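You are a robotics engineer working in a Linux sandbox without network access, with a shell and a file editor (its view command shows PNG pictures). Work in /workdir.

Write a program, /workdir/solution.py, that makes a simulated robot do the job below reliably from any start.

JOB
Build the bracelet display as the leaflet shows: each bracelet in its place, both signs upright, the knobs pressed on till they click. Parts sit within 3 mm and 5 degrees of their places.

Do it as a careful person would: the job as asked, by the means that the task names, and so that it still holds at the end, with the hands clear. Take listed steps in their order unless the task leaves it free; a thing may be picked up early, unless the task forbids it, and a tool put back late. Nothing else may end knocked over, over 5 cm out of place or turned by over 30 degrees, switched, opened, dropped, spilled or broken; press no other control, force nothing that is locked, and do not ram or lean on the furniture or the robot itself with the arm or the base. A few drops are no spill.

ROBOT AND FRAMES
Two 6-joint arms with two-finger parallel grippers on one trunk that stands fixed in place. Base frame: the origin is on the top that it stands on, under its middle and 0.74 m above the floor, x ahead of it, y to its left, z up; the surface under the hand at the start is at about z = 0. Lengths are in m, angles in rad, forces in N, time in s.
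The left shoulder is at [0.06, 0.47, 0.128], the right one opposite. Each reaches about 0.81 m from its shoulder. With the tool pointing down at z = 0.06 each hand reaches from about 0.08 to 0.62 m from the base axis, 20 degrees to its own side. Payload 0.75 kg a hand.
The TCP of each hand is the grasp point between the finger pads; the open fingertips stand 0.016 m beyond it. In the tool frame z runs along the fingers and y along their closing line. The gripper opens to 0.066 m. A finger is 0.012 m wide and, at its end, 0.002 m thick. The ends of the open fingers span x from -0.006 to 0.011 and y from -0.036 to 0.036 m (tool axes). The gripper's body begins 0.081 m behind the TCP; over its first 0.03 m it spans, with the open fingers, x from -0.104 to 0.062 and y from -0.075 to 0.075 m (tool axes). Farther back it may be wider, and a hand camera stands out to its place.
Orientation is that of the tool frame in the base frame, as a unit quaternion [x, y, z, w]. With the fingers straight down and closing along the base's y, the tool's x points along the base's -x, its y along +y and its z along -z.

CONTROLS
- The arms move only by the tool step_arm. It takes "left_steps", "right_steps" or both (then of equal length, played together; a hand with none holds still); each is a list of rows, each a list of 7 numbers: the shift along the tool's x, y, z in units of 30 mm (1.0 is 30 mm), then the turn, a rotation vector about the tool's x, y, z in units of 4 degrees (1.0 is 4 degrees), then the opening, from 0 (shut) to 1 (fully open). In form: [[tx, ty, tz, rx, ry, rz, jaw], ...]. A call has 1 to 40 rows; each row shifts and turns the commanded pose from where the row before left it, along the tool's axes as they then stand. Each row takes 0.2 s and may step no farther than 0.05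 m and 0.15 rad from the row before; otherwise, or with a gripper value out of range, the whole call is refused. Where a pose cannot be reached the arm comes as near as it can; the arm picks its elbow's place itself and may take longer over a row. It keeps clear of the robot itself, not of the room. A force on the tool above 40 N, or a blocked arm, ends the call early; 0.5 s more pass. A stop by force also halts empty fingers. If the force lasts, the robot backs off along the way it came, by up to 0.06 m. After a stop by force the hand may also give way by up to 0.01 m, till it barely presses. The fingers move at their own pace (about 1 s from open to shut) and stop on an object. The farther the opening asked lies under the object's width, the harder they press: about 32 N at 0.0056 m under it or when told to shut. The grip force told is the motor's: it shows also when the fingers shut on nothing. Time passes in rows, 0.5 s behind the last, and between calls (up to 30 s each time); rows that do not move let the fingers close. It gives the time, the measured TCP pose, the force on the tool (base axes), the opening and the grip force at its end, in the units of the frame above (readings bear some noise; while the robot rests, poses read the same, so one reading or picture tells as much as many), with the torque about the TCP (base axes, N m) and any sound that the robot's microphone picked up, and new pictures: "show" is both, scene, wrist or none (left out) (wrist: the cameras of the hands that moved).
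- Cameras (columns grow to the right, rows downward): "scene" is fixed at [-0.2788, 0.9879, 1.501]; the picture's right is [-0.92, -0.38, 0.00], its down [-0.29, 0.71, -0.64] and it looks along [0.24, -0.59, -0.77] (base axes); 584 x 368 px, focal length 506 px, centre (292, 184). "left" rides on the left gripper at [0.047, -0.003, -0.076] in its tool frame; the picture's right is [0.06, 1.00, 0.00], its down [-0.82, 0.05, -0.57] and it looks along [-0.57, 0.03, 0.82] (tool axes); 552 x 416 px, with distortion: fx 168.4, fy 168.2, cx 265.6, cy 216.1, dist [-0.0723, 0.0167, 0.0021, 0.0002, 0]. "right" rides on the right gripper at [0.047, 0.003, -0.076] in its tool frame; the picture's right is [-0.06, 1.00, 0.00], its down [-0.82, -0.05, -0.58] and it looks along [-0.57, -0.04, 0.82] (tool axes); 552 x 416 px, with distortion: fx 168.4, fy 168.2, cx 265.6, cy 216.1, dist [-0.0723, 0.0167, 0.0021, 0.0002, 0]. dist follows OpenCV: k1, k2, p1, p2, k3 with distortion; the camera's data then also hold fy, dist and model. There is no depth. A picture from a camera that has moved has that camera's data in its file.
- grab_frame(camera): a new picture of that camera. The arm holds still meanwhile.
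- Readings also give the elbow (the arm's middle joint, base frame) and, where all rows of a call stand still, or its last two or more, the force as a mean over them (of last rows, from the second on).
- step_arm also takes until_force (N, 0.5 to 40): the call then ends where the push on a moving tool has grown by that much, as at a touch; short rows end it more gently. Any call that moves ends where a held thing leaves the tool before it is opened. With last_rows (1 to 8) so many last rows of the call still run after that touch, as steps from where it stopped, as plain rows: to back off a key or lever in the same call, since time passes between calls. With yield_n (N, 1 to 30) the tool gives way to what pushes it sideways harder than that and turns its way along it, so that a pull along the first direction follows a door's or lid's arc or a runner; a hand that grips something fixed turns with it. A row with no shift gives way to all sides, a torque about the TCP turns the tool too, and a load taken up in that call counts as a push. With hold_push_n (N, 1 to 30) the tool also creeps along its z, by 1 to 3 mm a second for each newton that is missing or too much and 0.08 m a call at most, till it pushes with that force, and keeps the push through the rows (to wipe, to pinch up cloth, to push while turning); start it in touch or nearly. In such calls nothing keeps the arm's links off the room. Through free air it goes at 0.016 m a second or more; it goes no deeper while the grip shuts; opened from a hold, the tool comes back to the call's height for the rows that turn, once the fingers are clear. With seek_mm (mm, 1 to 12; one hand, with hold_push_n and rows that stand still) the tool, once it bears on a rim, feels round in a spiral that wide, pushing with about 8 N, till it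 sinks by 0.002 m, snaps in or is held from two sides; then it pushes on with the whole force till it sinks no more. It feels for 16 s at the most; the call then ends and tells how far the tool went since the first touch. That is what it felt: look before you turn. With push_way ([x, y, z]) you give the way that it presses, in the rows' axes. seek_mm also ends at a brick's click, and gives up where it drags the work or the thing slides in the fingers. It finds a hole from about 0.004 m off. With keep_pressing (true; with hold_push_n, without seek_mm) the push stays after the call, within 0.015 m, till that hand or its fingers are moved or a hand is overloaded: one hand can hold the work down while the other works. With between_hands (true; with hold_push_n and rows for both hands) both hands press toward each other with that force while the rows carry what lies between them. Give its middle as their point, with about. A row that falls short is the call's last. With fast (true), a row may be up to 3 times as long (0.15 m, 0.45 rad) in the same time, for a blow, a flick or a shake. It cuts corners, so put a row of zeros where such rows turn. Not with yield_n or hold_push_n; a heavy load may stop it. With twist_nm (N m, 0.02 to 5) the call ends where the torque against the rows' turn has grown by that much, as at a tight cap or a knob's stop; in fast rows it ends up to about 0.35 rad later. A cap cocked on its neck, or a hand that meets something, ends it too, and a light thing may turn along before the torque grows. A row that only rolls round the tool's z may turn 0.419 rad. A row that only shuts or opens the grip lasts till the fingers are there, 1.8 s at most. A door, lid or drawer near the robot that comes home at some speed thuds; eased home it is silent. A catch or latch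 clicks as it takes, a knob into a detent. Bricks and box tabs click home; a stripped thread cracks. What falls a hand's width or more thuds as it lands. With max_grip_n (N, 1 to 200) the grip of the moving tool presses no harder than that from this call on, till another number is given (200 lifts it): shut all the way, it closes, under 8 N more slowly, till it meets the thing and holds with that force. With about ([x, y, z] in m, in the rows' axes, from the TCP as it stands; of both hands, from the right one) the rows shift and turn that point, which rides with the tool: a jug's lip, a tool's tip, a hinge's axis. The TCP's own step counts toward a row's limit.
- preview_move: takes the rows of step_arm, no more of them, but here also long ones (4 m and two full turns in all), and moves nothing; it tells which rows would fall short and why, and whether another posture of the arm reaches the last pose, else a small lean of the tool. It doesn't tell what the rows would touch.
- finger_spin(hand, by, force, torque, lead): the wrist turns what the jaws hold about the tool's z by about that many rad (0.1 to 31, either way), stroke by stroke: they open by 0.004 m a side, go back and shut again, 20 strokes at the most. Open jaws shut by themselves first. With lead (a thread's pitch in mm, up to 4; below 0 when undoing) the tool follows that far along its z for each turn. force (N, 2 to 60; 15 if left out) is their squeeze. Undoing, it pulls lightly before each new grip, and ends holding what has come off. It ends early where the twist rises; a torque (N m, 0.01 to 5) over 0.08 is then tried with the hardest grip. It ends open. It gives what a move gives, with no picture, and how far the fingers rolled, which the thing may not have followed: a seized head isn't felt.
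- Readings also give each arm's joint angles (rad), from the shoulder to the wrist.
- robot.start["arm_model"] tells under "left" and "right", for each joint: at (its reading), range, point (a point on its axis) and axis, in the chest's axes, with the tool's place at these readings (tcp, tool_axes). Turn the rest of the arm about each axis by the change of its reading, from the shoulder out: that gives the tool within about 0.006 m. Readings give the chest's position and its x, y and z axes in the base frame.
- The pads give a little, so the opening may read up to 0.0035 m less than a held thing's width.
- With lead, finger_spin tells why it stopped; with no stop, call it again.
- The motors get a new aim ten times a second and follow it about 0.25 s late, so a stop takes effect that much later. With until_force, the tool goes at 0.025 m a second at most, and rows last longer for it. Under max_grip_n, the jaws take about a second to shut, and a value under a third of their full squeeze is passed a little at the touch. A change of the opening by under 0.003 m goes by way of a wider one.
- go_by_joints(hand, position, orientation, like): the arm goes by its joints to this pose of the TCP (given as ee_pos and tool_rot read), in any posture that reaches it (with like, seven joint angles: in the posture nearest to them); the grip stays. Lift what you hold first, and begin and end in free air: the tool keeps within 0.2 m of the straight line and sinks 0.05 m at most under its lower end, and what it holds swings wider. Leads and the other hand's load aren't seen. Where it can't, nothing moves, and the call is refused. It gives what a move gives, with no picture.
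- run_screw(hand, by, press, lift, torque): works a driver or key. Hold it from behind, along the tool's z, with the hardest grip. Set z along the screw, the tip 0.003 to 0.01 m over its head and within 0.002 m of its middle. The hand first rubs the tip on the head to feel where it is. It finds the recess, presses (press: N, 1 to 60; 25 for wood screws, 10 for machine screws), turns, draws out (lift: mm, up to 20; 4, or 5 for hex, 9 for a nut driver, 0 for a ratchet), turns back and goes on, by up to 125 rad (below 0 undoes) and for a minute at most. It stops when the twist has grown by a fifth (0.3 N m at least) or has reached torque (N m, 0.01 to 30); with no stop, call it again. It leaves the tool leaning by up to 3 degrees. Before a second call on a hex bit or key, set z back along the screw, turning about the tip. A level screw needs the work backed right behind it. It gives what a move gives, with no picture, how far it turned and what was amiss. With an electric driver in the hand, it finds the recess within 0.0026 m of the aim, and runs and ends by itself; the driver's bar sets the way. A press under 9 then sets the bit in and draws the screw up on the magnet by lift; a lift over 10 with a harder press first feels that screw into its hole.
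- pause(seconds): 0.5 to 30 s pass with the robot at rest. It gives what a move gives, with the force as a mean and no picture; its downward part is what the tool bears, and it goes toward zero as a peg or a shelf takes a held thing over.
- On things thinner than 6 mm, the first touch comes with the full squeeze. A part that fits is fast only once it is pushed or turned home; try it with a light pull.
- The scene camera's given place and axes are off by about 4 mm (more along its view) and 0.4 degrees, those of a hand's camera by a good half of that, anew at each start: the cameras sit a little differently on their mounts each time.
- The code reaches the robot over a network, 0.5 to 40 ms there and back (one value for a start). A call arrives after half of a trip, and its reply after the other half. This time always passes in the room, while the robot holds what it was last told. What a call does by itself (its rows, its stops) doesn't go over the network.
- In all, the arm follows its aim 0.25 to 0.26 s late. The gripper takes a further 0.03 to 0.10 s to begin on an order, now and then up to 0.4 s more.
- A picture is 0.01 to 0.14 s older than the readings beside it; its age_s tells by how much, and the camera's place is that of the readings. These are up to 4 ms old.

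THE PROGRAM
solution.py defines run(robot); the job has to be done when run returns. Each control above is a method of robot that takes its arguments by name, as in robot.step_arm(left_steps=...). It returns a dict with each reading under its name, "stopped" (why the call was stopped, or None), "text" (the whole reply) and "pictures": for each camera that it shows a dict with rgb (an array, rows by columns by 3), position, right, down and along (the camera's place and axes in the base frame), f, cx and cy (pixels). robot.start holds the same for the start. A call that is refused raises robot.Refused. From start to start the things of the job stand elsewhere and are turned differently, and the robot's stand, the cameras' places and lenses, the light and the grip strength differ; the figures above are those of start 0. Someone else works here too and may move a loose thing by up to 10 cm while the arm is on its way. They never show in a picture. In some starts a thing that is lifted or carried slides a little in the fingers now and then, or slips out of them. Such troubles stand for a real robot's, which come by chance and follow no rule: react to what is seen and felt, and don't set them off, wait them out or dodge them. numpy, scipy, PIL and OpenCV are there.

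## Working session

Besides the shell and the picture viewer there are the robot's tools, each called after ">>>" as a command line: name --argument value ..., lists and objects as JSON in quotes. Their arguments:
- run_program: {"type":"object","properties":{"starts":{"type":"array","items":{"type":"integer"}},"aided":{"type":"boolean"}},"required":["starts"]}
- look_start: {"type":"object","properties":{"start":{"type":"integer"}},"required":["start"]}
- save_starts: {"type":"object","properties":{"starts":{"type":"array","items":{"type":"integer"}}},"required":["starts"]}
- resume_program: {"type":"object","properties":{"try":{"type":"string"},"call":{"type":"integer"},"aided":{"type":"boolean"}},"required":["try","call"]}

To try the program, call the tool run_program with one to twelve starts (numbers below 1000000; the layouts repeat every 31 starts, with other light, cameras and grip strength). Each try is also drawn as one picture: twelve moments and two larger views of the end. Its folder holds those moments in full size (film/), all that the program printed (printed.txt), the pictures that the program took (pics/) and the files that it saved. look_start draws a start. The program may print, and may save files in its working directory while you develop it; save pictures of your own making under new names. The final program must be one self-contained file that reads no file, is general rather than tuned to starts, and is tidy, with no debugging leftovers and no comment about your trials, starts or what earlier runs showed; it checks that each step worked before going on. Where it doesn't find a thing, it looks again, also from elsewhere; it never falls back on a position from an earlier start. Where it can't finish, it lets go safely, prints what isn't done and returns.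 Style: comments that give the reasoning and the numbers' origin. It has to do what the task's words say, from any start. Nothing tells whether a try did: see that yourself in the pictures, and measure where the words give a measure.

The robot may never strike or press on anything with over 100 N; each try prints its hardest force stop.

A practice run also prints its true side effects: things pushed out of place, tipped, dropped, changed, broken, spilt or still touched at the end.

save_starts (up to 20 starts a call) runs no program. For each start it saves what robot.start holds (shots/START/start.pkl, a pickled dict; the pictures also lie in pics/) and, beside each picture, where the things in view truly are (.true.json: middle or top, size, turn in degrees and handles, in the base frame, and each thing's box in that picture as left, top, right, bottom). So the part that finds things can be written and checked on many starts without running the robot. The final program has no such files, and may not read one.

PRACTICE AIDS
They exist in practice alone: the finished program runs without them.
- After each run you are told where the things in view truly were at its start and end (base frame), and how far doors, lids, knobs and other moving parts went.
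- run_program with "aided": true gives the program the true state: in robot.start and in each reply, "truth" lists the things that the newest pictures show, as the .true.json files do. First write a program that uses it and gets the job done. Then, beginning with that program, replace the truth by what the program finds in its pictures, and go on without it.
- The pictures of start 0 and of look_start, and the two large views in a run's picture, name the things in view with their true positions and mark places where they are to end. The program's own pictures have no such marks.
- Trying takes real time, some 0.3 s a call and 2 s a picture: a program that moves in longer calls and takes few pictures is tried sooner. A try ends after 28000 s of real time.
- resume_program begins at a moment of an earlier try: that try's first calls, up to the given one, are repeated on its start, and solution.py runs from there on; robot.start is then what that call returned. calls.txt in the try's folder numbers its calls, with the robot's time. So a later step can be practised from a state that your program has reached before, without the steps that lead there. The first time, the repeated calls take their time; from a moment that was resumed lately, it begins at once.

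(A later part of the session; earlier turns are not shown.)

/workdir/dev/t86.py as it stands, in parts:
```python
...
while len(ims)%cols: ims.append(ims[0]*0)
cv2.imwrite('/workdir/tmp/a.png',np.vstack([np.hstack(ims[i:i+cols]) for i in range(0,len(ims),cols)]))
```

>>> run_program --starts '[27,151,12,10,37,3,13,28,7,8]' --aided true

```text
start 27: the program ran to its end; ended at 937 s after 809 calls; force stops 0; side effects: none; picture: runs/039_start27/film.png
truly, at the start (base frame, m): display base middle [0.355, -0.027, 0.022], turned 85.0 degrees; display roll middle [0.265, 0.197, 0.049], turned -77.0 degrees; display roll middle [0.237, -0.188, 0.049], turned 147.0 degrees; purple bracelet middle [0.128, -0.215, 0.009], turned 21.0 degrees; teal bracelet middle [0.169, 0.138, 0.009], turned 115.0 degrees; pink bracelet middle [0.379, -0.334, 0.009], turned -8.0 degrees; yellow bracelet middle [0.571, 0.184, 0.009], turned 1.0 degrees; white bracelet middle [0.401, 0.206, 0.009], turned -178.0 degrees; grey bracelet middle [0.519, -0.345, 0.009], turned 5.0 degrees; top bar middle [0.129, -0.024, 0.01], turned -44.0 degrees; header sign middle [0.221, -0.366, 0.035], turned -72.0 degrees; price sign middle [0.164, -0.385, 0.03], turned -72.0 degrees; brass knob middle [0.494, -0.082, 0.011], turned -77.0 degrees; brass knob middle [0.474, 0.079, 0.011], turned 158.0 degrees; bar rest middle [0.224, -0.069, 0.006], turned -71.0 degrees; hand crank middle [0.404, 0.32, 0.031], turned -180.0 degrees
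truly, at the end (base frame, m): display base middle [0.355, -0.029, 0.022], turned 85.0 degrees; display roll middle [0.346, 0.034, 0.071], turned 136.0 degrees; display roll middle [0.335, -0.089, 0.071], turned -44.0 degrees; purple bracelet middle [0.338, -0.088, 0.031], turned 19.0 degrees; teal bracelet middle [0.348, 0.033, 0.031], turned -30.0 degrees; pink bracelet middle [0.338, -0.089, 0.049], turned -6.0 degrees; yellow bracelet middle [0.349, 0.034, 0.049], turned -6.0 degrees; white bracelet middle [0.338, -0.09, 0.067], turned -30.0 degrees; grey bracelet middle [0.349, 0.035, 0.067], turned 20.0 degrees; top bar middle [0.341, -0.028, 0.11], turned -95.0 degrees; header sign middle [0.341, -0.027, 0.135], turned -95.0 degrees; price sign middle [0.398, -0.034, 0.042], turned -95.0 degrees; brass knob middle [0.335, -0.089, 0.121], turned -55.0 degrees; brass knob middle [0.346, 0.034, 0.121], turned 148.0 degrees; cover plate middle [0.26, 0.397, 0.013], turned -90.0 degrees; sign holder middle [0.192, -0.376, 0.01], turned -71.0 degrees

start 151: the program ran to its end; ended at 1223 s after 985 calls; force stops 0; side effects: none; picture: runs/039_start151/film.png
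truly, at the start (base frame, m): display base middle [0.355, -0.027, 0.022], turned 85.0 degrees; display roll middle [0.265, 0.197, 0.049], turned -77.0 degrees; display roll middle [0.237, -0.188, 0.049], turned 147.0 degrees; purple bracelet middle [0.128, -0.215, 0.009], turned 21.0 degrees; teal bracelet middle [0.169, 0.138, 0.009], turned 115.0 degrees; pink bracelet middle [0.379, -0.334, 0.009], turned -8.0 degrees; yellow bracelet middle [0.571, 0.184, 0.009], turned 1.0 degrees; white bracelet middle [0.401, 0.206, 0.009], turned -178.0 degrees; grey bracelet middle [0.519, -0.345, 0.009], turned 5.0 degrees; top bar middle [0.129, -0.024, 0.01], turned -44.0 degrees; header sign middle [0.221, -0.366, 0.035], turned -72.0 degrees; price sign middle [0.164, -0.385, 0.03], turned -72.0 degrees; brass knob middle [0.494, -0.082, 0.011], turned -77.0 degrees; brass knob middle [0.474, 0.079, 0.011], turned 158.0 degrees; hand crank middle [0.404, 0.32, 0.031], turned -180.0 degrees; bar rest middle [0.224, -0.069, 0.006], turned -71.0 degrees
truly, at the end (base frame, m): display base middle [0.354, -0.029, 0.022], turned 86.0 degrees; display roll middle [0.344, 0.034, 0.071], turned 148.0 degrees; display roll middle [0.336, -0.09, 0.071], turned -37.0 degrees; purple bracelet middle [0.339, -0.089, 0.031], turned 22.0 degrees; teal bracelet middle [0.347, 0.031, 0.031], turned -29.0 degrees; pink bracelet middle [0.338, -0.089, 0.049], turned -4.0 degrees; yellow bracelet middle [0.346, 0.033, 0.049], turned -5.0 degrees; white bracelet middle [0.339, -0.092, 0.067], turned -28.0 degrees; grey bracelet middle [0.347, 0.035, 0.067], turned 22.0 degrees; top bar middle [0.341, -0.028, 0.11], turned -94.0 degrees; header sign middle [0.223, -0.366, 0.035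], turned -72.0 degrees; price sign middle [0.339, -0.026, 0.121], turned 85.0 degrees; brass knob middle [0.336, -0.09, 0.121], turned -56.0 degrees; brass knob middle [0.344, 0.034, 0.121], turned 151.0 degrees; cover plate middle [0.26, 0.397, 0.013], turned -90.0 degrees; sign holder middle [0.194, -0.375, 0.01], turned -72.0 degrees

start 12: the program ran to its end; ended at 1178 s after 911 calls; force stops 0; side effects: none; picture: runs/039_start12/film.png
truly, at the start (base frame, m): display base middle [0.378, -0.14, 0.022], turned -175.0 degrees; display roll middle [0.073, -0.117, 0.049], turned -176.0 degrees; display roll middle [0.197, -0.459, 0.049], turned 99.0 degrees; purple bracelet middle [0.096, -0.336, 0.009], turned -167.0 degrees; teal bracelet middle [0.261, 0.015, 0.009], turned -107.0 degrees; pink bracelet middle [0.373, -0.289, 0.009], turned -48.0 degrees; yellow bracelet middle [0.448, 0.002, 0.009], turned 70.0 degrees; white bracelet middle [0.512, 0.114, 0.009], turned 97.0 degrees; grey bracelet middle [0.378, -0.48, 0.009], turned -19.0 degrees; top bar middle [0.12, 0.081, 0.01], turned -12.0 degrees; header sign middle [0.261, -0.359, 0.035], turned -96.0 degrees; price sign middle [0.201, -0.353, 0.03], turned -96.0 degrees; brass knob middle [0.336, 0.071, 0.011], turned 74.0 degrees; brass knob middle [0.334, 0.005, 0.011], turned -162.0 degrees; hand crank middle [0.404, 0.22, 0.031], turned -180.0 degrees; cord hook middle [0.39, 0.275, 0.029], turned -90.0 degrees
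truly, at the end (base frame, m): display base middle [0.378, -0.14, 0.022], turned -176.0 degrees; display roll middle [0.441, -0.149, 0.071], turned 97.0 degrees; display roll middle [0.317, -0.159, 0.071], turned 19.0 degrees; purple bracelet middle [0.441, -0.146, 0.031], turned 121.0 degrees; teal bracelet middle [0.318, -0.155, 0.031], turned 70.0 degrees; pink bracelet middle [0.441, -0.147, 0.049], turned 94.0 degrees; yellow bracelet middle [0.317, -0.155, 0.049], turned 94.0 degrees; white bracelet middle [0.442, -0.147, 0.067], turned 70.0 degrees; grey bracelet middle [0.316, -0.157, 0.067], turned 121.0 degrees; top bar middle [0.379, -0.155, 0.11], turned -176.0 degrees; header sign middle [0.264, -0.358, 0.035], turned -97.0 degrees; price sign middle [0.374, -0.097, 0.045], turned 4.0 degrees; brass knob middle [0.441, -0.149, 0.121], turned 21.0 degrees; brass knob middle [0.317, -0.159, 0.121], turned 141.0 degrees; sign holder middle [0.234, -0.354, 0.01], turned -97.0 degrees; twister base middle [0.315, 0.54, 0.029], turned -90.0 degrees

start 10: the program ran to its end; ended at 788 s after 669 calls; force stops 0; side effects: none; picture: runs/039_start10/film.png
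truly, at the start (base frame, m): display base middle [0.393, -0.067, 0.022], turned 1.0 degrees; display roll middle [0.467, 0.248, 0.049], turned -164.0 degrees; display roll middle [0.446, -0.357, 0.049], turned -96.0 degrees; purple bracelet middle [0.088, -0.33, 0.009], turned 113.0 degrees; teal bracelet middle [0.203, 0.084, 0.009], turned -43.0 degrees; pink bracelet middle [0.376, -0.207, 0.009], turned -46.0 degrees; yellow bracelet middle [0.467, 0.096, 0.009], turned -96.0 degrees; white bracelet middle [0.357, 0.101, 0.009], turned -128.0 degrees; grey bracelet middle [0.364, -0.341, 0.009], turned -66.0 degrees; top bar middle [0.161, -0.102, 0.01], turned -91.0 degrees; header sign middle [0.268, -0.303, 0.035], turned -93.0 degrees; price sign middle [0.208, -0.3, 0.03], turned -93.0 degrees; brass knob middle [0.137, 0.257, 0.011], turned -119.0 degrees; brass knob middle [0.256, 0.179, 0.011], turned 55.0 degrees; sign holder middle [0.238, -0.301, 0.01], turned -93.0 degrees; hand crank middle [0.404, 0.32, 0.031], turned -180.0 degrees
truly, at the end (base frame, m): display base middle [0.393, -0.067, 0.022], turned 1.0 degrees; display roll middle [0.455, -0.052, 0.071], turned 93.0 degrees; display roll middle [0.331, -0.055, 0.071], turned 7.0 degrees; purple bracelet middle [0.333, -0.057, 0.031], turned -64.0 degrees; teal bracelet middle [0.455, -0.054, 0.031], turned -113.0 degrees; pink bracelet middle [0.333, -0.057, 0.049], turned -88.0 degrees; yellow bracelet middle [0.455, -0.055, 0.049], turned -88.0 degrees; white bracelet middle [0.33, -0.06, 0.067], turned -113.0 degrees; grey bracelet middle [0.455, -0.055, 0.067], turned -63.0 degrees; top bar middle [0.392, -0.053, 0.11], turned -179.0 degrees; header sign middle [0.391, -0.053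, 0.135], turned -179.0 degrees; price sign middle [0.394, -0.112, 0.042], turned -178.0 degrees; brass knob middle [0.455, -0.052, 0.121], turned 62.0 degrees; brass knob middle [0.331, -0.055, 0.121], turned 145.0 degrees; cover plate middle [0.26, 0.397, 0.013], turned -90.0 degrees; cord hook middle [0.39, 0.425, 0.029], turned -90.0 degrees

start 37: the program ran to its end; ended at 903 s after 780 calls; force stops 0; side effects: none; picture: runs/039_start37/film.png
truly, at the start (base frame, m): display base middle [0.385, -0.048, 0.022], turned -125.0 degrees; display roll middle [0.492, 0.243, 0.049], turned 49.0 degrees; display roll middle [0.412, -0.464, 0.049], turned -138.0 degrees; purple bracelet middle [0.054, -0.173, 0.009], turned 36.0 degrees; teal bracelet middle [0.104, 0.254, 0.009], turned -94.0 degrees; pink bracelet middle [0.464, -0.29, 0.009], turned -7.0 degrees; yellow bracelet middle [0.331, 0.159, 0.009], turned -12.0 degrees; white bracelet middle [0.228, 0.163, 0.009], turned 92.0 degrees; grey bracelet middle [0.289, -0.264, 0.009], turned 105.0 degrees; top bar middle [0.105, 0.075, 0.01], turned -98.0 degrees; header sign middle [0.203, -0.357, 0.035], turned -82.0 degrees; price sign middle [0.143, -0.365, 0.03], turned -82.0 degrees; brass knob middle [0.449, 0.143, 0.011], turned 46.0 degrees; brass knob middle [0.133, -0.047, 0.011], turned 96.0 degrees; hand crank middle [0.404, 0.32, 0.031], turned -180.0 degrees; cord hook middle [0.39, 0.375, 0.029], turned -90.0 degrees
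truly, at the end (base frame, m): display base middle [0.385, -0.048, 0.022], turned -125.0 degrees; display roll middle [0.432, -0.005, 0.071], turned 12.0 degrees; display roll middle [0.361, -0.107, 0.071], turned -176.0 degrees; purple bracelet middle [0.428, -0.004, 0.031], turned 169.0 degrees; teal bracelet middle [0.358, -0.103, 0.031], turned 118.0 degrees; pink bracelet middle [0.43, -0.004, 0.049], turned 144.0 degrees; yellow bracelet middle [0.358, -0.104, 0.049], turned 145.0 degrees; white bracelet middle [0.431, -0.003, 0.067], turned 120.0 degrees; grey bracelet middle [0.358, -0.107, 0.067], turned 170.0 degrees; top bar middle [0.397, -0.056, 0.11], turned -125.0 degrees; header sign middle [0.397, -0.057, 0.135], turned 54.0 degrees; price sign middle [0.349, -0.022, 0.042], turned 55.0 degrees; brass knob middle [0.432, -0.005, 0.121], turned 88.0 degrees; brass knob middle [0.361, -0.107, 0.121], turned 53.0 degrees; cover plate middle [0.26, 0.397, 0.013], turned -90.0 degrees; cord hook middle [0.39, 0.425, 0.029], turned -90.0 degrees

start 3: the program ran to its end; ended at 863 s after 759 calls; force stops 0; side effects: none; picture: runs/039_start3/film.png
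truly, at the start (base frame, m): display base middle [0.329, -0.088, 0.022], turned -84.0 degrees; display roll middle [0.222, 0.217, 0.049], turned -112.0 degrees; display roll middle [0.396, -0.26, 0.049], turned -112.0 degrees; purple bracelet middle [0.332, -0.434, 0.009], turned -174.0 degrees; teal bracelet middle [0.078, 0.119, 0.009], turned -17.0 degrees; pink bracelet middle [0.052, -0.219, 0.009], turned -169.0 degrees; yellow bracelet middle [0.422, 0.236, 0.009], turned 167.0 degrees; white bracelet middle [0.184, 0.094, 0.009], turned -127.0 degrees; grey bracelet middle [0.21, -0.285, 0.009], turned 164.0 degrees; top bar middle [0.153, -0.136, 0.022], turned -169.0 degrees; header sign middle [0.24, -0.398, 0.035], turned -66.0 degrees; price sign middle [0.185, -0.423, 0.03], turned -66.0 degrees; brass knob middle [0.1, 0.024, 0.011], turned -13.0 degrees; brass knob middle [0.143, 0.004, 0.011], turned 83.0 degrees; leaflet middle [0.581, -0.116, 0.133], turned -89.0 degrees; bar rest middle [0.164, -0.091, 0.006], turned -92.0 degrees
truly, at the end (base frame, m): display base middle [0.329, -0.088, 0.022], turned -84.0 degrees; display roll middle [0.336, -0.025, 0.071], turned -75.0 degrees; display roll middle [0.349, -0.148, 0.071], turned -106.0 degrees; purple bracelet middle [0.334, -0.026, 0.031], turned -148.0 degrees; teal bracelet middle [0.347, -0.148, 0.031], turned 162.0 degrees; pink bracelet middle [0.334, -0.025, 0.049], turned -174.0 degrees; yellow bracelet middle [0.347, -0.149, 0.049], turned -173.0 degrees; white bracelet middle [0.333, -0.024, 0.067], turned 160.0 degrees; grey bracelet middle [0.347, -0.149, 0.067], turned -148.0 degrees; top bar middle [0.342, -0.087, 0.11], turned -84.0 degrees; header sign middle [0.342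, -0.087, 0.135], turned 96.0 degrees; price sign middle [0.286, -0.094, 0.042], turned 96.0 degrees; brass knob middle [0.336, -0.025, 0.121], turned -85.0 degrees; brass knob middle [0.349, -0.148, 0.121], turned 19.0 degrees; cord hook middle [0.34, 0.475, 0.029], turned -90.0 degrees; cord hook middle [0.34, 0.425, 0.029], turned -90.0 degrees

start 13: the program ran to its end; ended at 783 s after 667 calls; force stops 0; side effects: none; picture: runs/039_start13/film.png
truly, at the start (base frame, m): display base middle [0.376, -0.083, 0.022], turned -90.0 degrees; display roll middle [0.156, 0.245, 0.049], turned 173.0 degrees; display roll middle [0.451, -0.396, 0.049], turned 126.0 degrees; purple bracelet middle [0.06, -0.249, 0.009], turned 1.0 degrees; teal bracelet middle [0.138, 0.058, 0.009], turned -118.0 degrees; pink bracelet middle [0.449, -0.267, 0.009], turned 178.0 degrees; yellow bracelet middle [0.427, 0.12, 0.009], turned -4.0 degrees; white bracelet middle [0.312, 0.115, 0.009], turned 26.0 degrees; grey bracelet middle [0.325, -0.267, 0.009], turned 31.0 degrees; top bar middle [0.121, -0.108, 0.01], turned -120.0 degrees; header sign middle [0.259, -0.375, 0.035], turned -70.0 degrees; price sign middle [0.203, -0.396, 0.03], turned -70.0 degrees; brass knob middle [0.427, 0.254, 0.011], turned 4.0 degrees; brass knob middle [0.276, 0.217, 0.011], turned -139.0 degrees; bar rest middle [0.188, -0.153, 0.006], turned -61.0 degrees; sign holder middle [0.231, -0.386, 0.01], turned -70.0 degrees
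truly, at the end (base frame, m): display base middle [0.376, -0.083, 0.022], turned -90.0 degrees; display roll middle [0.389, -0.02, 0.071], turned -161.0 degrees; display roll middle [0.389, -0.145, 0.071], turned 131.0 degrees; purple bracelet middle [0.388, -0.022, 0.031], turned -154.0 degrees; teal bracelet middle [0.388, -0.143, 0.031], turned 155.0 degrees; pink bracelet middle [0.388, -0.02, 0.049], turned 180.0 degrees; yellow bracelet middle [0.387, -0.144, 0.049], turned -180.0 degrees; white bracelet middle [0.387, -0.02, 0.067], turned 156.0 degrees; grey bracelet middle [0.387, -0.146, 0.067], turned -155.0 degrees; top bar middle [0.39, -0.082, 0.11], turned 90.0 degrees; header sign middle [0.39, -0.081, 0.135], turned 90.0 degrees; price sign middle [0.332, -0.083, 0.042], turned 90.0 degrees; brass knob middle [0.389, -0.02, 0.121], turned -145.0 degrees; brass knob middle [0.389, -0.145, 0.121], turned -135.0 degrees; cover plate middle [0.26, 0.397, 0.013], turned -90.0 degrees; sign holder middle [0.228, -0.387, 0.01], turned -70.0 degrees

start 28: the program ran to its end; ended at 1528 s after 1150 calls; force stops 0; side effects: none; picture: runs/039_start28/film.png
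truly, at the start (base frame, m): display base middle [0.334, -0.179, 0.022], turned -93.0 degrees; display roll middle [0.295, 0.154, 0.049], turned -35.0 degrees; display roll middle [0.277, -0.496, 0.049], turned -148.0 degrees; purple bracelet middle [0.53, -0.486, 0.009], turned 21.0 degrees; teal bracelet middle [0.189, 0.004, 0.009], turned 108.0 degrees; pink bracelet middle [0.473, -0.263, 0.009], turned -81.0 degrees; yellow bracelet middle [0.471, 0.04, 0.009], turned -159.0 degrees; white bracelet middle [0.333, 0.04, 0.009], turned 95.0 degrees; grey bracelet middle [0.387, -0.395, 0.009], turned 13.0 degrees; top bar middle [0.133, -0.198, 0.01], turned 101.0 degrees; header sign middle [0.177, -0.375, 0.035], turned -120.0 degrees; price sign middle [0.125, -0.345, 0.03], turned -120.0 degrees; brass knob middle [0.24, 0.099, 0.011], turned -110.0 degrees; brass knob middle [0.233, -0.067, 0.011], turned 1.0 degrees; hand crank middle [0.404, 0.22, 0.031], turned -180.0 degrees; bar rest middle [0.21, -0.18, 0.006], turned -90.0 degrees
truly, at the end (base frame, m): display base middle [0.334, -0.179, 0.022], turned -93.0 degrees; display roll middle [0.351, -0.118, 0.071], turned 5.0 degrees; display roll middle [0.344, -0.242, 0.071], turned -151.0 degrees; purple bracelet middle [0.348, -0.119, 0.031], turned -159.0 degrees; teal bracelet middle [0.34, -0.24, 0.031], turned 154.0 degrees; pink bracelet middle [0.349, -0.117, 0.049], turned 177.0 degrees; yellow bracelet middle [0.34, -0.241, 0.049], turned 177.0 degrees; white bracelet middle [0.349, -0.118, 0.067], turned 151.0 degrees; grey bracelet middle [0.341, -0.243, 0.067], turned -159.0 degrees; top bar middle [0.347, -0.179, 0.11], turned 86.0 degrees; header sign middle [0.177, -0.375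, 0.035], turned -120.0 degrees; price sign middle [0.125, -0.345, 0.03], turned -120.0 degrees; brass knob middle [0.351, -0.118, 0.121], turned -115.0 degrees; brass knob middle [0.344, -0.242, 0.121], turned 28.0 degrees; twister base middle [0.315, 0.54, 0.029], turned -90.0 degrees; cord hook middle [0.39, 0.375, 0.029], turned -90.0 degrees

start 7: the program ran to its end; ended at 1147 s after 962 calls; force stops 0; side effects: none; picture: runs/039_start7/film.png
truly, at the start (base frame, m): display base middle [0.406, -0.085, 0.022], turned -107.0 degrees; display roll middle [0.496, 0.262, 0.049], turned -56.0 degrees; display roll middle [0.274, -0.476, 0.049], turned 51.0 degrees; purple bracelet middle [0.247, -0.192, 0.009], turned 24.0 degrees; teal bracelet middle [0.202, 0.159, 0.009], turned 90.0 degrees; pink bracelet middle [0.446, -0.402, 0.009], turned -76.0 degrees; yellow bracelet middle [0.435, 0.162, 0.009], turned -9.0 degrees; white bracelet middle [0.322, 0.149, 0.009], turned 44.0 degrees; grey bracelet middle [0.418, -0.302, 0.009], turned 162.0 degrees; top bar middle [0.187, -0.008, 0.016], turned -3.0 degrees; header sign middle [0.241, -0.363, 0.035], turned -95.0 degrees; price sign middle [0.181, -0.358, 0.03], turned -95.0 degrees; brass knob middle [0.483, 0.083, 0.011], turned 172.0 degrees; brass knob middle [0.126, 0.164, 0.011], turned 38.0 degrees; bar rest middle [0.199, -0.074, 0.006], turned -105.0 degrees; hand crank middle [0.404, 0.32, 0.031], turned -180.0 degrees
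truly, at the end (base frame, m): display base middle [0.406, -0.085, 0.022], turned -107.0 degrees; display roll middle [0.438, -0.03, 0.071], turned -39.0 degrees; display roll middle [0.402, -0.148, 0.071], turned 28.0 degrees; purple bracelet middle [0.436, -0.031, 0.031], turned -172.0 degrees; teal bracelet middle [0.399, -0.145, 0.031], turned 139.0 degrees; pink bracelet middle [0.436, -0.028, 0.049], turned 163.0 degrees; yellow bracelet middle [0.4, -0.147, 0.049], turned 163.0 degrees; white bracelet middle [0.436, -0.029, 0.067], turned 138.0 degrees; grey bracelet middle [0.399, -0.148, 0.067], turned -172.0 degrees; top bar middle [0.282, -0.039, 0.01], turned 61.0 degrees; header sign middle [0.241, -0.363, 0.035], turned -95.0 degrees; price sign middle [0.181, -0.358, 0.03], turned -95.0 degrees; brass knob middle [0.483, 0.083, 0.011], turned 172.0 degrees; brass knob middle [0.126, 0.164, 0.011], turned 38.0 degrees; cover plate middle [0.26, 0.397, 0.013], turned -90.0 degrees; sign holder middle [0.211, -0.361, 0.01], turned -95.0 degrees

start 8: the program ran to its end; ended at 827 s after 716 calls; force stops 0; side effects: none; picture: runs/039_start8/film.png
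truly, at the start (base frame, m): display base middle [0.402, -0.116, 0.022], turned -112.0 degrees; display roll middle [0.357, 0.2, 0.049], turned -88.0 degrees; display roll middle [0.04, -0.311, 0.049], turned -103.0 degrees; purple bracelet middle [0.111, -0.165, 0.009], turned 67.0 degrees; teal bracelet middle [0.108, 0.062, 0.009], turned -84.0 degrees; pink bracelet middle [0.548, -0.337, 0.009], turned 33.0 degrees; yellow bracelet middle [0.338, 0.095, 0.009], turned -166.0 degrees; white bracelet middle [0.231, 0.087, 0.009], turned 56.0 degrees; grey bracelet middle [0.329, -0.363, 0.009], turned 162.0 degrees; top bar middle [0.181, -0.056, 0.017], turned -174.0 degrees; header sign middle [0.211, -0.289, 0.035], turned -89.0 degrees; price sign middle [0.151, -0.29, 0.03], turned -89.0 degrees; brass knob middle [0.387, 0.273, 0.011], turned 82.0 degrees; brass knob middle [0.127, 0.134, 0.011], turned 70.0 degrees; hand crank middle [0.404, 0.32, 0.031], turned -180.0 degrees; bar rest middle [0.21, -0.08, 0.006], turned -90.0 degrees
truly, at the end (base frame, m): display base middle [0.402, -0.116, 0.022], turned -112.0 degrees; display roll middle [0.439, -0.064, 0.071], turned -52.0 degrees; display roll middle [0.392, -0.179, 0.071], turned -88.0 degrees; purple bracelet middle [0.435, -0.064, 0.031], turned -177.0 degrees; teal bracelet middle [0.391, -0.175, 0.031], turned 134.0 degrees; pink bracelet middle [0.435, -0.064, 0.049], turned 158.0 degrees; yellow bracelet middle [0.39, -0.176, 0.049], turned 159.0 degrees; white bracelet middle [0.436, -0.063, 0.067], turned 131.0 degrees; grey bracelet middle [0.39, -0.179, 0.067], turned -176.0 degrees; top bar middle [0.415, -0.122, 0.11], turned -112.0 degrees; header sign middle [0.415, -0.121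, 0.135], turned 68.0 degrees; price sign middle [0.362, -0.099, 0.042], turned 68.0 degrees; brass knob middle [0.439, -0.064, 0.121], turned -82.0 degrees; brass knob middle [0.392, -0.179, 0.121], turned 50.0 degrees; cover plate middle [0.26, 0.397, 0.013], turned -90.0 degrees; cord hook middle [0.39, 0.475, 0.029], turned -90.0 degrees
```

```bash
cd /workdir; for s in 151 12 28 7; do echo "=== $s"; grep '^!!' runs/039_start$s/out.txt | cut -c1-130 | uniq -c | head -30; grep VERDICT runs/039_start$s/out.txt; done; for s in 27 10 37 3 13 8; do grep VERDICT runs/039_start$s/out.txt; done
```

```text
=== 151
      2 !! price sign: the fingers are held up
      2 !! price sign: no grasp is in reach and clear
      1 !! price sign: it isn't where it was
      1 !! find sign holder [192.2 -379.4 -1.7] T[4.4 -2.4 1.9]y1
      1 !! price sign: it isn't where it was
      1 !! price sign: no grasp is in reach and clear
      1 !! price sign: it isn't where it was
      1 !! find sign holder [192.0 -379.2 -1.4] T[5.4 -0.8 0.2]y1
      1 !! price sign: it isn't where it was
      1 !! price sign: no grasp is in reach and clear
      1 !! price sign: it isn't where it was
      1 !! find sign holder [192.1 -379.2 -1.6] T[5.6 -1.1 0.8]y1
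      1 !! price sign: it isn't where it was
      1 !! price sign: no grasp is in reach and clear
      1 !! price sign: it isn't where it was
      1 !! find sign holder [192.3 -379.3 -1.8] T[4.6 -1.7 2.2]y1
      1 !! price sign: it isn't where it was
      1 !! price sign: no grasp is in reach and clear
      1 !! Giving up: the price sign won't go into its place.
      1 !! Not done: price sign, header sign
VERDICT disp 0.3/0/-0/0 disp 0.4/0/0/0 purp 0.6/0/1/0 teal 1.4/0/0/0 pink 1.3/0/0/0 yell 1.5/0/-1/0 whit 1.0/0/1/0 grey 0.1/0/1/0 top  1.0/0/0/0 bras 0.3/0/-0/0 bras 0.4/0/0/0 pric 59.7/97/-1/90 head 357.7/-100/22/0
=== 12
      3 !! price sign: it isn't where it was
      1 !! find sign holder [244.3 -352.9 0.7] T[3.1 -1.3 -1.9]y1
      3 !! price sign: it isn't where it was
      1 !! find sign holder [244.3 -352.9 0.5] T[3.3 -1.3 -1.8]y1
      3 !! price sign: it isn't where it was
      1 !! find sign holder [244.2 -352.8 0.4] T[3.2 -1.2 -2.0]y1
      3 !! price sign: it isn't where it was
      1 !! find sign holder [244.1 -352.8 0.3] T[3.0 -1.3 -1.8]y1
      3 !! price sign: it isn't where it was
      1 !! find sign holder [244.2 -352.6 0.5] T[3.4 -1.6 -2.0]y1
      3 !! price sign: it isn't where it was
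      1 !! find sign holder [244.2 -352.9 0.2] T[3.2 -1.4 -2.0]y1
      3 !! price sign: it isn't where it was
      1 !! find sign holder [244.3 -352.9 0.5] T[3.0 -1.1 -2.0]y1
      3 !! price sign: it isn't where it was
      1 !! Giving up: the price sign won't go into its place.
      1 !! Not done: price sign, header sign
VERDICT disp 0.7/0/0/0 disp 0.7/0/0/0 purp 2.0/0/2/0 teal 0.5/0/1/0 pink 0.5/0/0/0 yell 0.3/0/0/0 whit 0.2/0/1/0 grey 1.3/0/2/0 top  1.0/0/0/0 bras 0.7/0/0/0 bras 0.7/0/0/0 pric 1.7/0/0/7 head 234.2/-100/79/0
=== 28
      1 !! top bar: no grasp is in reach and clear
      1 !! find top bar [136.4 -195.3 1.1] T[-0.5 -2.6 -0.4]y-0
      1 !! price sign: it isn't where it was
      1 !! find sign holder [154.5 -357.6 0.6] T[0.5 -0.6 0.4]y-0
      1 !! price sign: it isn't where it was
      1 !! find sign holder [155.0 -358.1 0.4] T[-0.1 -0.0 0.6]y-0
      1 !! price sign: it isn't where it was
      1 !! find sign holder [155.2 -358.2 0.4] T[-0.2 -0.0 0.7]y-0
      1 !! price sign: it isn't where it was
      1 !! find sign holder [154.7 -358.2 -0.0] T[0.3 -0.0 1.0]y-0
      1 !! price sign: it isn't where it was
      1 !! find sign holder [155.2 -357.7 0.6] T[-0.2 -0.4 0.4]y-0
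      1 !! price sign: it isn't where it was
      1 !! find sign holder [155.2 -358.3 0.2] T[-0.3 0.1 0.8]y-0
      1 !! price sign: it isn't where it was
      1 !! find sign holder [155.1 -357.8 0.3] T[-0.2 -0.4 0.8]y-0
      1 !! price sign: it isn't where it was
      1 !! find sign holder [155.3 -358.1 0.5] T[-0.3 -0.1 0.5]y-0
      1 !! price sign: it isn't where it was
      1 !! find sign holder [154.8 -357.8 0.7] T[0.2 -0.3 0.3]y-0
      1 !! price sign: it isn't where it was
      1 !! find sign holder [155.2 -357.7 -0.3] T[-0.2 -0.4 1.3]y-0
      1 !! price sign: it isn't where it was
      1 !! find sign holder [155.4 -357.8 -0.2] T[-0.5 -0.4 1.2]y-0
      1 !! price sign: it isn't where it was
      1 !! find sign holder [155.0 -358.0 0.4] T[-0.1 -0.2 0.6]y-0
      1 !! price sign: it isn't where it was
      1 !! find sign holder [155.1 -358.1 0.2] T[-0.2 -0.1 0.8]y-0
      1 !! price sign: it isn't where it was
      1 !! find sign holder [155.2 -357.9 -0.0] T[-0.2 -0.3 1.0]y-0
VERDICT disp 0.3/0/-0/0 disp 0.8/0/0/0 purp 0.4/0/-1/0 teal 2.1/0/2/0 pink 1.0/0/0/0 yell 1.8/0/0/0 whit 1.7/0/-1/0 grey 1.0/0/-1/0 top  1.2/0/-1/0 bras 0.3/0/-0/0 bras 0.8/0/0/0 pric 235.4/-12/-27/0 head 259.5/-100/-27/0
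=== 7
      1 !! purple bracelet: it isn't where it was
      1 !! find purple bracelet [270.3 -148.8 0.0] T[-1.1 1.7 -0.2]y-2
      1 !! find base [397.3 -86.9 0.4]
      1 !! top bar: it isn't where it was
      1 !! find top bar [292.1 -52.8 0.4] T[209.4 -70.9 0.4]y-1
      1 !! top bar: it isn't where it was
      1 !! find top bar [359.4 -58.6 13.3] T[143.2 -60.4 -12.9]y-0
      1 !! top bar: it isn't where it was
      1 !! find top bar [360.0 -60.2 8.0] T[147.1 -60.1 -6.0]y0
      1 !! top bar: it isn't where it was
      1 !! find top bar [364.1 -47.5 7.9] T[142.9 -72.8 -5.9]y-0
      1 !! top bar: it isn't where it was
      1 !! find top bar [365.6 -43.2 8.2] T[141.4 -77.2 -6.3]y0
      1 !! top bar: it isn't where it was
      1 !! find top bar [364.0 -45.3 15.0] T[139.5 -73.9 -14.5]y-0
      1 !! top bar: no grasp is in reach and clear
      1 !! find top bar [362.6 -52.5 8.0] T[144.5 -67.9 -6.0]y-0
      1 !! top bar: it isn't where it was
      1 !! find top bar [360.6 -60.4 8.4] T[146.6 -60.1 -6.3]y-0
      1 !! top bar: it isn't where it was
      1 !! find top bar [361.3 -55.9 8.1] T[145.7 -64.5 -6.1]y-0
      1 !! top bar: it has been moved
      1 !! top bar: it isn't where it was
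      1 !! find top bar [292.4 -57.1 0.9] T[209.3 -61.8 -0.5]y-1
      1 !! top bar: it isn't where it was
      1 !! find top bar [359.0 -60.2 13.4] T[162.0 -75.4 -13.0]y-12t180
      1 !! top bar: no grasp is in reach and clear
      1 !! find top bar [355.9 -70.0 14.5] T[166.3 -65.9 -14.0]y-12t180
      1 !! top bar: a pose is out of reach
      1 !! top bar: no grasp is in reach and clear
VERDICT disp 0.5/0/-0/0 disp 0.8/0/0/0 purp 1.7/0/0/0 teal 1.4/0/1/0 pink 1.6/0/0/0 yell 1.7/0/0/0 whit 1.4/0/0/0 grey 1.1/0/0/0 top  146.2/-100/-12/180 bras 121.6/-110/-0/0 bras 245.4/-110/-0/0 pric 339.2/-12/12/0 head 326.9/-100/12/0
VERDICT disp 0.8/0/0/0 disp 0.5/0/0/0 purp 0.7/0/-1/0 teal 1.2/0/0/0 pink 1.1/0/-1/0 yell 0.5/0/-1/0 whit 1.1/0/0/0 grey 0.3/0/0/0 top  0.2/0/0/0 bras 0.8/0/-0/0 bras 0.5/0/0/0 pric 1.7/0/0/0 head 0.8/0/0/0
VERDICT disp 0.9/0/0/0 disp 0.3/0/0/0 purp 0.9/0/0/0 teal 1.6/0/1/0 pink 2.1/0/1/0 yell 0.2/0/1/0 whit 3.2/0/1/0 grey 1.2/0/1/0 top  0.8/0/0/0 bras 0.9/0/-0/0 bras 0.3/0/0/0 pric 0.6/0/1/0 head 1.8/0/0/0
VERDICT disp 0.2/0/0/0 disp 0.2/0/-0/0 purp 1.3/0/-1/0 teal 1.9/0/-2/0 pink 0.7/0/-1/0 yell 1.2/0/0/0 whit 0.6/0/-0/0 grey 0.7/0/0/0 top  0.5/0/0/0 bras 0.2/0/0/0 bras 0.2/0/-0/0 pric 0.7/0/0/0 head 1.1/0/-1/0
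VERDICT disp 0.5/0/-0/0 disp 0.4/0/-0/0 purp 0.5/0/1/0 teal 0.9/0/1/0 pink 0.6/0/0/0 yell 0.7/0/1/0 whit 0.6/0/-1/0 grey 0.8/0/1/0 top  1.0/0/0/0 bras 0.5/0/-0/0 bras 0.4/0/-0/0 pric 1.8/0/0/0 head 1.0/0/0/0
VERDICT disp 1.4/0/0/0 disp 1.0/0/-0/0 purp 0.8/0/1/0 teal 1.0/0/0/0 pink 1.4/0/0/0 yell 1.0/0/0/0 whit 0.3/0/1/0 grey 0.4/0/0/0 top  1.0/0/0/0 bras 1.4/0/0/0 bras 1.0/0/-0/0 pric 0.5/0/0/0 head 2.0/0/0/0
VERDICT disp 0.8/0/-0/0 disp 0.4/0/-0/0 purp 0.2/0/0/0 teal 2.1/0/1/0 pink 1.4/0/0/0 yell 2.0/0/1/0 whit 1.5/0/-2/0 grey 1.2/0/1/0 top  0.8/0/0/0 bras 0.8/0/-0/0 bras 0.4/0/-0/0 pric 1.3/0/0/0 head 0.2/0/0/0
```

```bash
cd /workdir && grep -A12 -m1 "^price" runs/039_start28/out.txt; echo; grep -A28 -m1 "^price" runs/039_start12/out.txt; echo; grep -A40 -m1 "^price" runs/039_start151/out.txt; ls runs/039_start28 | grep price | head -3;  ls runs/039_start12 | grep price | head -12
```

```text
price c680 r g1 y180 l-24 $3.1 relay[14.0 0.0] t0
 look#122 0.84 [-0.3 0.3 0.1][-0.0 0.0 -0.2] T[-0.4 0.0 0.1]y-0
!! price sign: it isn't where it was
!! find sign holder [154.5 -357.6 0.6] T[0.5 -0.6 0.4]y-0
price c699 r g1 y180 l-24 $3.1 relay[14.0 0.0] t0
 look#123 0.76 [-0.4 0.5 -7.0][7.8 -1.5 0.1] T[0.0 -0.4 3.3]y-0
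 look#124 0.55 [-3.4 -6.4 -7.7][6.9 -2.3 0.1] T[5.2 9.7 3.4]y-0
 look#125 0.57 [-4.8 -6.5 -10.2][-2.6 5.0 -0.7] T[6.0 10.0 5.8]y0
!! price sign: it isn't where it was
!! find sign holder [155.0 -358.1 0.4] T[-0.1 -0.0 0.6]y-0
price c719 r g1 y180 l-24 $3.1 relay[14.0 0.0] t0
 look#126 0.78 [-0.6 1.0 -7.7][9.1 -3.1 -0.2] T[-0.0 -0.2 3.5]y-0
 look#127 0.78 [1.2 4.6 -8.3][9.1 -2.8 -0.2] T[-0.0 -0.4 3.5]y-0

price c614 r g0 y270 l12 $0.4 
 look#115 0.74 [-0.1 2.1 -2.0][-0.0 0.0 -0.0] T[1.9 -3.7 1.4]y1
 last#116 0.69 [2.2 -1.4 -0.4][0.0 0.0 0.1]
 held#117 0.46 w48.8 [2.4 0.1 -0.2][-0.1 -0.3 0.2]
 base#118 0.97 [-0.3 -0.0 -0.6]
 feel 6 5
 release [-1.3 1.5 4.5]
 base#119 0.92/0.93 [-0.1 -0.1 -0.5]
 slant 9.0 of -0.2
 look#120 0.87 [-4.1 -0.9 -1.5][0.4 -0.1 -0.5] T[0.1 -0.8 1.0]y0t7
 look#121 0.75 [-4.5 1.7 -1.1][-1.4 -0.2 0.0] T[0.3 -2.0 0.6]y0t7
 look#122 0.61 [-3.4 -2.6 1.2][0.9 -0.0 -0.9] T[-0.5 -1.0 -1.7]y1t7
 look#123 0.87 [-0.2 -0.5 -2.1][0.4 -0.1 -0.5] T[0.1 -0.8 0.9]y0t7
 look#124 0.80 [-0.6 2.2 -1.7][-1.4 -0.2 -0.2] T[0.3 -2.1 0.6]y0t7
 look#125 0.62 [0.5 -2.1 0.9][0.8 -0.0 -0.9] T[-0.5 -1.1 -2.0]y1t7
 look#126 0.85 [3.7 -0.2 -2.6][0.4 -0.1 -0.5] T[0.1 -0.9 0.8]y0t7
 look#127 0.56 [3.4 2.2 -1.6][-1.1 -0.1 0.4] T[0.2 -1.7 -0.1]y-0t7
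 look#128 0.61 [4.5 -1.5 0.9][0.7 -0.0 -0.9] T[-0.5 -1.4 -2.6]y1t7
!! price sign: it isn't where it was
price c649 r g0 y90 l12 $0.4 
 slant 3.0 of -0.2
 look#129 0.26 [2.9 -4.3 0.1][0.0 0.0 -0.4] T[-8.6 61.5 -84.7]y0t7
!! price sign: it isn't where it was
price c656 r g0 y270 l12 $0.7 
 base#130 0.94/0.88 [-0.0 0.0 -0.3]
 slant 8.5 of -0.2
 look#131 0.85 [-3.8 -0.9 -1.3][0.3 -0.1 -0.4] T[0.0 -0.7 1.1]y0t7
 look#132 0.56 [-4.0 1.1 -0.7][-0.8 -0.1 0.7] T[0.0 -1.1 0.6]y-1t7
 look#133 0.68 [-3.3 -2.9 1.0][1.1 0.1 -0.7] T[-0.5 -0.5 -1.0]y1t7

price c717 r g0 y90 l-36 $9.3 relay[14.0 0.0] t0
 look#135 0.76 [-1.3 1.7 -2.4][-8.6 -1.1 0.8] T[1.1 -1.0 -3.6]y-1
 look#136 0.76 [0.6 -1.9 -3.2][-8.4 -2.2 0.7] T[0.7 -1.0 -3.4]y-1
 look#137 0.74 [1.6 -5.8 -3.6][-8.4 -1.9 0.7] T[0.8 -1.0 -3.6]y-1
 last#138 0.74 [-0.0 0.1 -0.1][-0.0 -0.0 0.0]
 held#139 0.60 w49.2 [1.1 0.0 0.7][-0.1 -1.0 0.2]
 base#140 0.97 [0.1 0.8 -0.6]
 settle [1.7 1.0 6.0]
 feel 19 o20 o12 11 o11 o10 o11 o10 o11 o11 o10 o11 o11 o10 o11 o10 o10 o10 o10
 release [7.0 2.0 10.0]
price c766 r g0 y90 l0 $2.4 
 slant 0.5 of -0.1
 look#141 0.71 [2.2 1.2 -1.2][0.0 0.1 1.1] T[-0.4 0.8 1.2]y-1t7
 settle [0.8 1.1 2.9]
 base#142 0.90 [-2.8 -0.3 -1.0]
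!! price sign: the fingers are held up
price c786 r g0 y270 l0 $2.6 
 slant -1.5 of -0.0
 look#143 0.73 [-2.7 1.4 -0.6][1.1 8.0 -0.8] T[-0.1 -0.2 2.1]y-0t7
 settle [0.8 0.7 2.7]
 base#144 0.95 [0.1 -0.5 -0.9]
!! price sign: the fingers are held up
price c800 r g0 y90 l-24 $5.8 relay[14.0 0.0] t0
 slant 0.0 of -0.6
 look#145 0.75 [5.6 1.9 0.1][-0.0 0.0 -0.8] T[-2.9 -0.5 2.0]y1t7
 base#146 0.86 [0.4 0.9 1.1]
 settle [0.7 0.5 1.8]
 held#147 0.96 w49.0 [-0.1 0.0 -0.2][0.2 3.5 -0.5] T[-0.9 0.8 1.5]y0t8
 base#148 0.86 [-0.3 -0.1 -0.4]
 settle [-0.4 0.1 3.1]
 feel 14 o10 9 o8 o8 o8 o8 o8 o2
 release [-1.8 1.1 -0.5]
price c841 r g0 y90 l0 $3.9 
 slant -0.5 of 0.0
 look#149 0.31 [2.2 -4.0 -17.1][-10.1 -1.9 1.2] T[-2.5 2.6 8.4]y-2t90
price c846 r g0 y0 l-36 $inf 
!! price sign: no grasp is in reach and clear
price c846 r g0 y270 l0 $3.9 
 slant 0.5 of -0.0
 look#150 0.38 [1.7 -2.5 -17.4][-6.8 -0.7 -0.7] T[-2.5 2.2 8.5]y-0t90
price c851 r g0 y0 l-36 $inf 
o122_look_price.jpg
o123_look_price.jpg
o124_look_price.jpg
o115_look_price.jpg
o116_last_price.jpg
o117_held_price.jpg
o120_look_price.jpg
o121_look_price.jpg
o122_look_price.jpg
o123_look_price.jpg
o124_look_price.jpg
o125_look_price.jpg
o126_look_price.jpg
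o127_look_price.jpg
o128_look_price.jpg
```

```bash
cd /workdir && cat > dev/ov.py <<'E'
# ov.py run cols scale x0 y0 w h(half-res px of first view; or 'a') ks... : montage of overlays
import sys,cv2,glob,numpy as np
run=sys.argv[1]; cols=int(sys.argv[2]); s=float(sys.argv[3]); ims=[]
for n in sys.argv[4:]:
    k,_,v=n.partition('.'); v=int(v or 0)
    f=glob.glob('/workdir/runs/%s/o%03d_*.jpg'%(run,int(k)))[0]; im=cv2.imread(f)[:660,1104*v+180:1104*v+940]; im=cv2.resize(im,None,fx=s,fy=s,interpolation=cv2.INTER_AREA if s<1 else cv2.INTER_CUBIC)
    cv2.putText(im,n,(3,16),0,.6,(0,0,255),2); ims.append(im)
while len(ims)%cols: ims.append(ims[0]*0)
cv2.imwrite('/workdir/tmp/a.png',np.vstack([np.hstack(ims[i:i+cols]) for i in range(0,len(ims),cols)]))
E
python3 dev/ov.py 039_start28 2 0.8 122 123 && cp tmp/a.png tmp/b.png && python3 dev/ov.py 039_start12 2 0.8 115 120 && python3 -c "
import cv2,numpy as np
cv2.imwrite('tmp/a.png',np.vstack([cv2.imread('tmp/b.png'),cv2.imread('tmp/a.png')]))"
```

```text
(no output)
```

View /workdir/tmp/a.png

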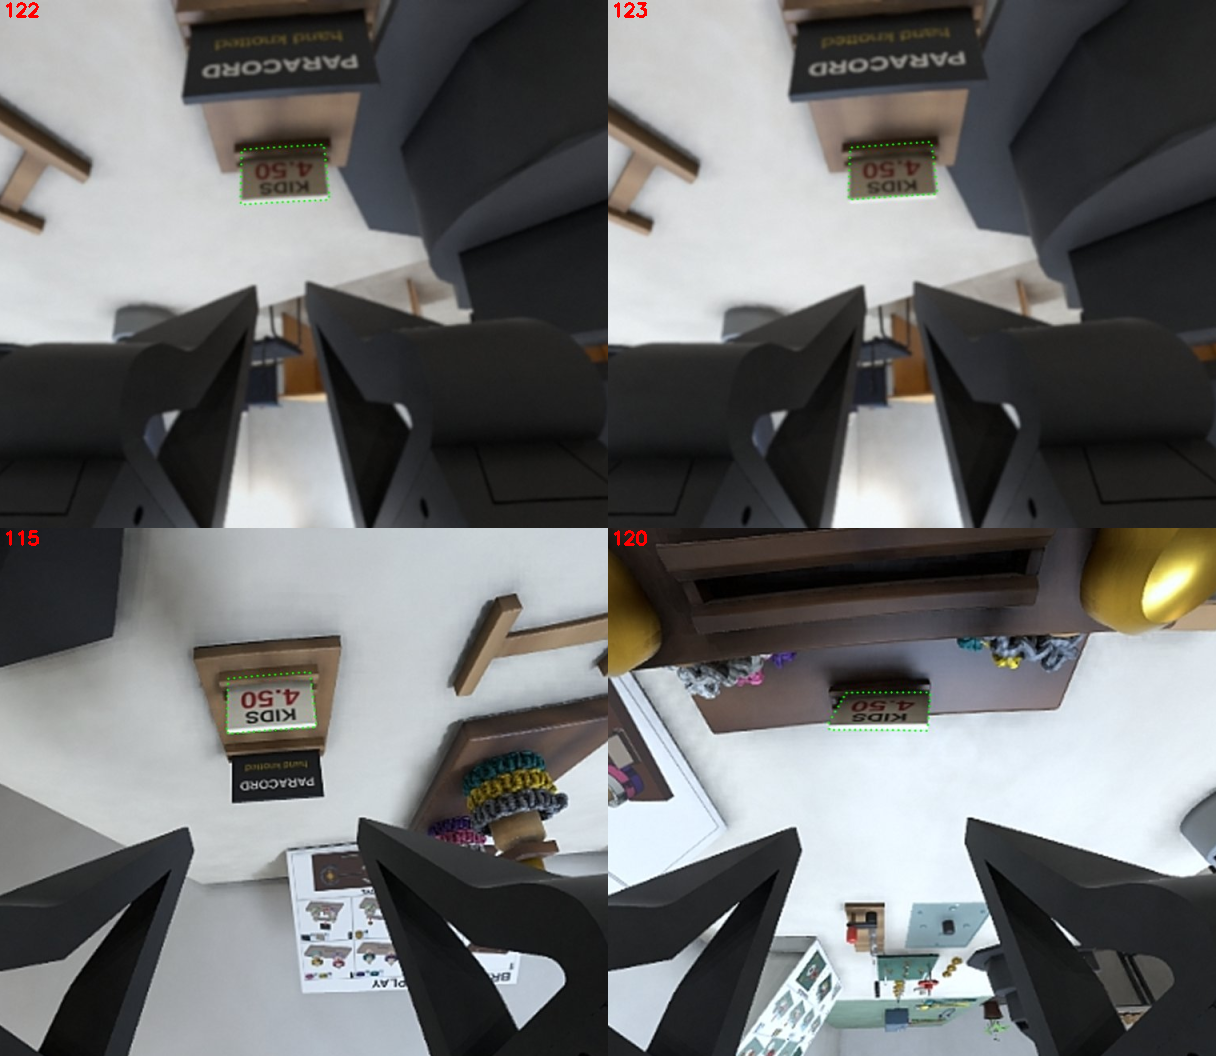

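```bash
cd /workdir && cat dev/t40.py; python3 dev/t40.py runs/039_start151 140 142 | cut -c1-170 | head -70
```

```text
from off import *
import sys
log=load(sys.argv[1]); k0,k1=map(int,sys.argv[2:4]); job=Job(Fake(log[0][2])); A={a.side:a for a in job.arms}; on=False
for e in log:
    if e[0]=='note':
        if e[2]['k']==k0: on=True; n=e[2]; a=A[n['side']]; a.offsets=n['offsets']; B=n['pose']; H=n['held']
        if e[2]['k']==k1: break
    elif on and e[0]=='step_arm':
        a.take(e[2]); rows=np.array(e[1][a.side+'_steps'])
        print(len(rows),rows[:,:3].sum(0)*30,(inverse(B)@a.tool()@H)[:3,3]*1e3,e[2][a.side+'_contact_force'],'w%.1f'%(a.opening*1e3),e[2].get('heard',''),'%.1f'%e[2]['t'])
1 [-9.96  1.13 10.79] [ 10.85  -1.88 129.45] [0.2, 7.2, 15.3] w49.2  839.3
1 [0.82 3.7  4.  ] [ 11.2   -1.59 129.23] [0.5, 10.2, 17.2] w49.2  840.0
1 [-2.37  2.71  1.45] [ 12.17  -1.47 129.06] [0.3, 1.2, 11.8] w49.2  840.7
1 [-1.3   0.49  1.71] [ 12.2   -1.15 129.01] [0.5, 10.5, 17.5] w49.2  841.4
1 [ 4.38 -3.72 -3.48] [ 12.17  -1.04 129.13] [-3.6, -9.0, 6.4] w49.2  842.1
4 [ 0.96  0.75 -0.78] [  8.93  -2.2  129.79] [-0.7, 1.2, 11.8] w49.2  843.5
4 [-2.02 -3.68 -1.39] [ 12.81  -4.1  121.69] [1.2, 3.2, 6.1] w49.2  844.8
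1 [ 11.25   1.04 -18.52] [ 13.69  -3.75 121.39] [3.9, 14.6, -0.3] w49.2  845.6
4 [-13.53   4.46  25.65] [ 12.5   -2.92 120.78] [-3.2, 2.3, 10.2] w49.2  846.9
4 [ 1.94 -1.17  1.4 ] [  8.64  -2.49 120.38] [-0.7, 6.0, 13.1] w49.2  848.2
4 [-6.45 -1.41 -4.56] [ 13.09  -3.77 120.5 ] [1.4, 1.2, 9.0] w49.2  849.6
4 [5.21 7.66 3.56] [  8.94   0.22 120.37] [-1.7, 0.3, 10.1] w49.2  850.9
4 [-3.12 -6.4  -2.17] [  8.97  -4.46 120.52] [-2.2, -6.8, 8.5] w49.2  852.4
4 [-3.27  3.57 -2.14] [ 12.89  -1.62 120.64] [0.8, -1.9, 9.4] w49.2  853.7
4 [7.8  4.44 5.58] [  7.01  -2.03 119.88] [-1.4, 3.6, 11.9] w49.2  855.1
4 [-6.96 -4.59 -4.76] [ 11.06  -4.35 120.58] [0.5, 0.0, 9.6] w49.2  856.4
4 [-0.53  7.03 -0.31] [ 12.32   0.21 120.68] [0.8, 0.4, 8.8] w49.2  857.8
4 [ 7.65 -2.09  5.47] [  7.8   -2.   120.11] [-3.2, 0.2, 11.0] w49.2  859.1
4 [-9.55  0.13 -6.76] [ 12.73  -3.02 120.51] [3.4, 3.8, 10.9] w49.2  860.4
4 [7.82 8.72 5.37] [  9.37  -0.3  120.02] [0.2, 7.3, 13.3] w49.2  861.7
4 [-4.45 -9.66 -3.  ] [  8.86  -5.72 120.1 ] [0.5, 0.2, 12.7] w49.2  863.1
4 [-3.54  7.12 -2.4 ] [ 14.55  -2.2  120.49] [1.4, 2.0, 9.4] w49.2  864.4
4 [9.68 2.78 6.75] [  7.2   -2.71 119.92] [-2.8, 4.6, 11.8] w49.2  865.7
1 [0. 0. 0.] [  6.68  -2.67 120.22] [1.6, 4.3, 2.6] w61.8  867.5
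5 [ 49.16  -4.72 -64.02] [  3.43  -2.69 169.11] [0.2, 2.0, -6.3] w61.8  869.0
1 [0. 0. 0.] [  3.54  -2.65 169.88] [-0.8, 2.0, -6.9] w61.8  869.9
24 [ 1.17  1.04 -9.12] [ -1.96  -1.45 189.6 ] [3.6, 9.6, 0.0] w61.8  875.2
26 [ 0.69 -2.83 36.16] [ 21.55  -2.46 156.06] [-7.2, -11.3, -4.4] w61.8  881.0
2 [  0.56   0.71 -26.25] [ 19.37  -2.7  162.52] [-2.8, -1.6, -5.8] w61.8  882.0
1 [-6.01  0.52 20.85] [ 23.    -2.36 141.95] [12.8, 19.3, 5.2] w61.8  882.7
1 [ 4.11  2.18 -0.16] [ 22.49  -1.77 141.9 ] [11.7, 19.4, 6.0] w61.8  883.4
1 [ 1.46  0.31 32.19] [ 21.68  -0.81 131.96] [-6.1, -11.4, -2.5] w61.8  884.1
1 [ -3.86   0.58 -31.13] [ 20.65  -1.48 137.  ] [0.8, 0.6, -5.2] w61.8  884.9
1 [-2.08 -1.07 -0.86] [ 22.56  -2.88 140.32] [6.8, 10.2, 0.2] w61.8  885.6
1 [3.91 1.33 9.4 ] [ 20.73  -1.16 148.18] [-8.3, -14.1, -6.6] w61.8  886.3
1 [-0.88  0.65 -9.51] [ 21.42  -2.92 142.76] [11.3, 19.8, 5.3] w61.8  887.0
1 [-0.   -0.01 -0.01] [ 21.56  -2.48 142.28] [12.3, 20.5, 5.8] w61.8  887.7
1 [-0.05 -0.03 -0.01] [ 21.75  -2.47 142.39] [11.7, 18.7, 5.7] w61.8  888.4
1 [ 0.02  0.01 -0.01] [ 21.72  -2.39 142.49] [9.7, 14.7, 3.3] w61.8  889.2
```

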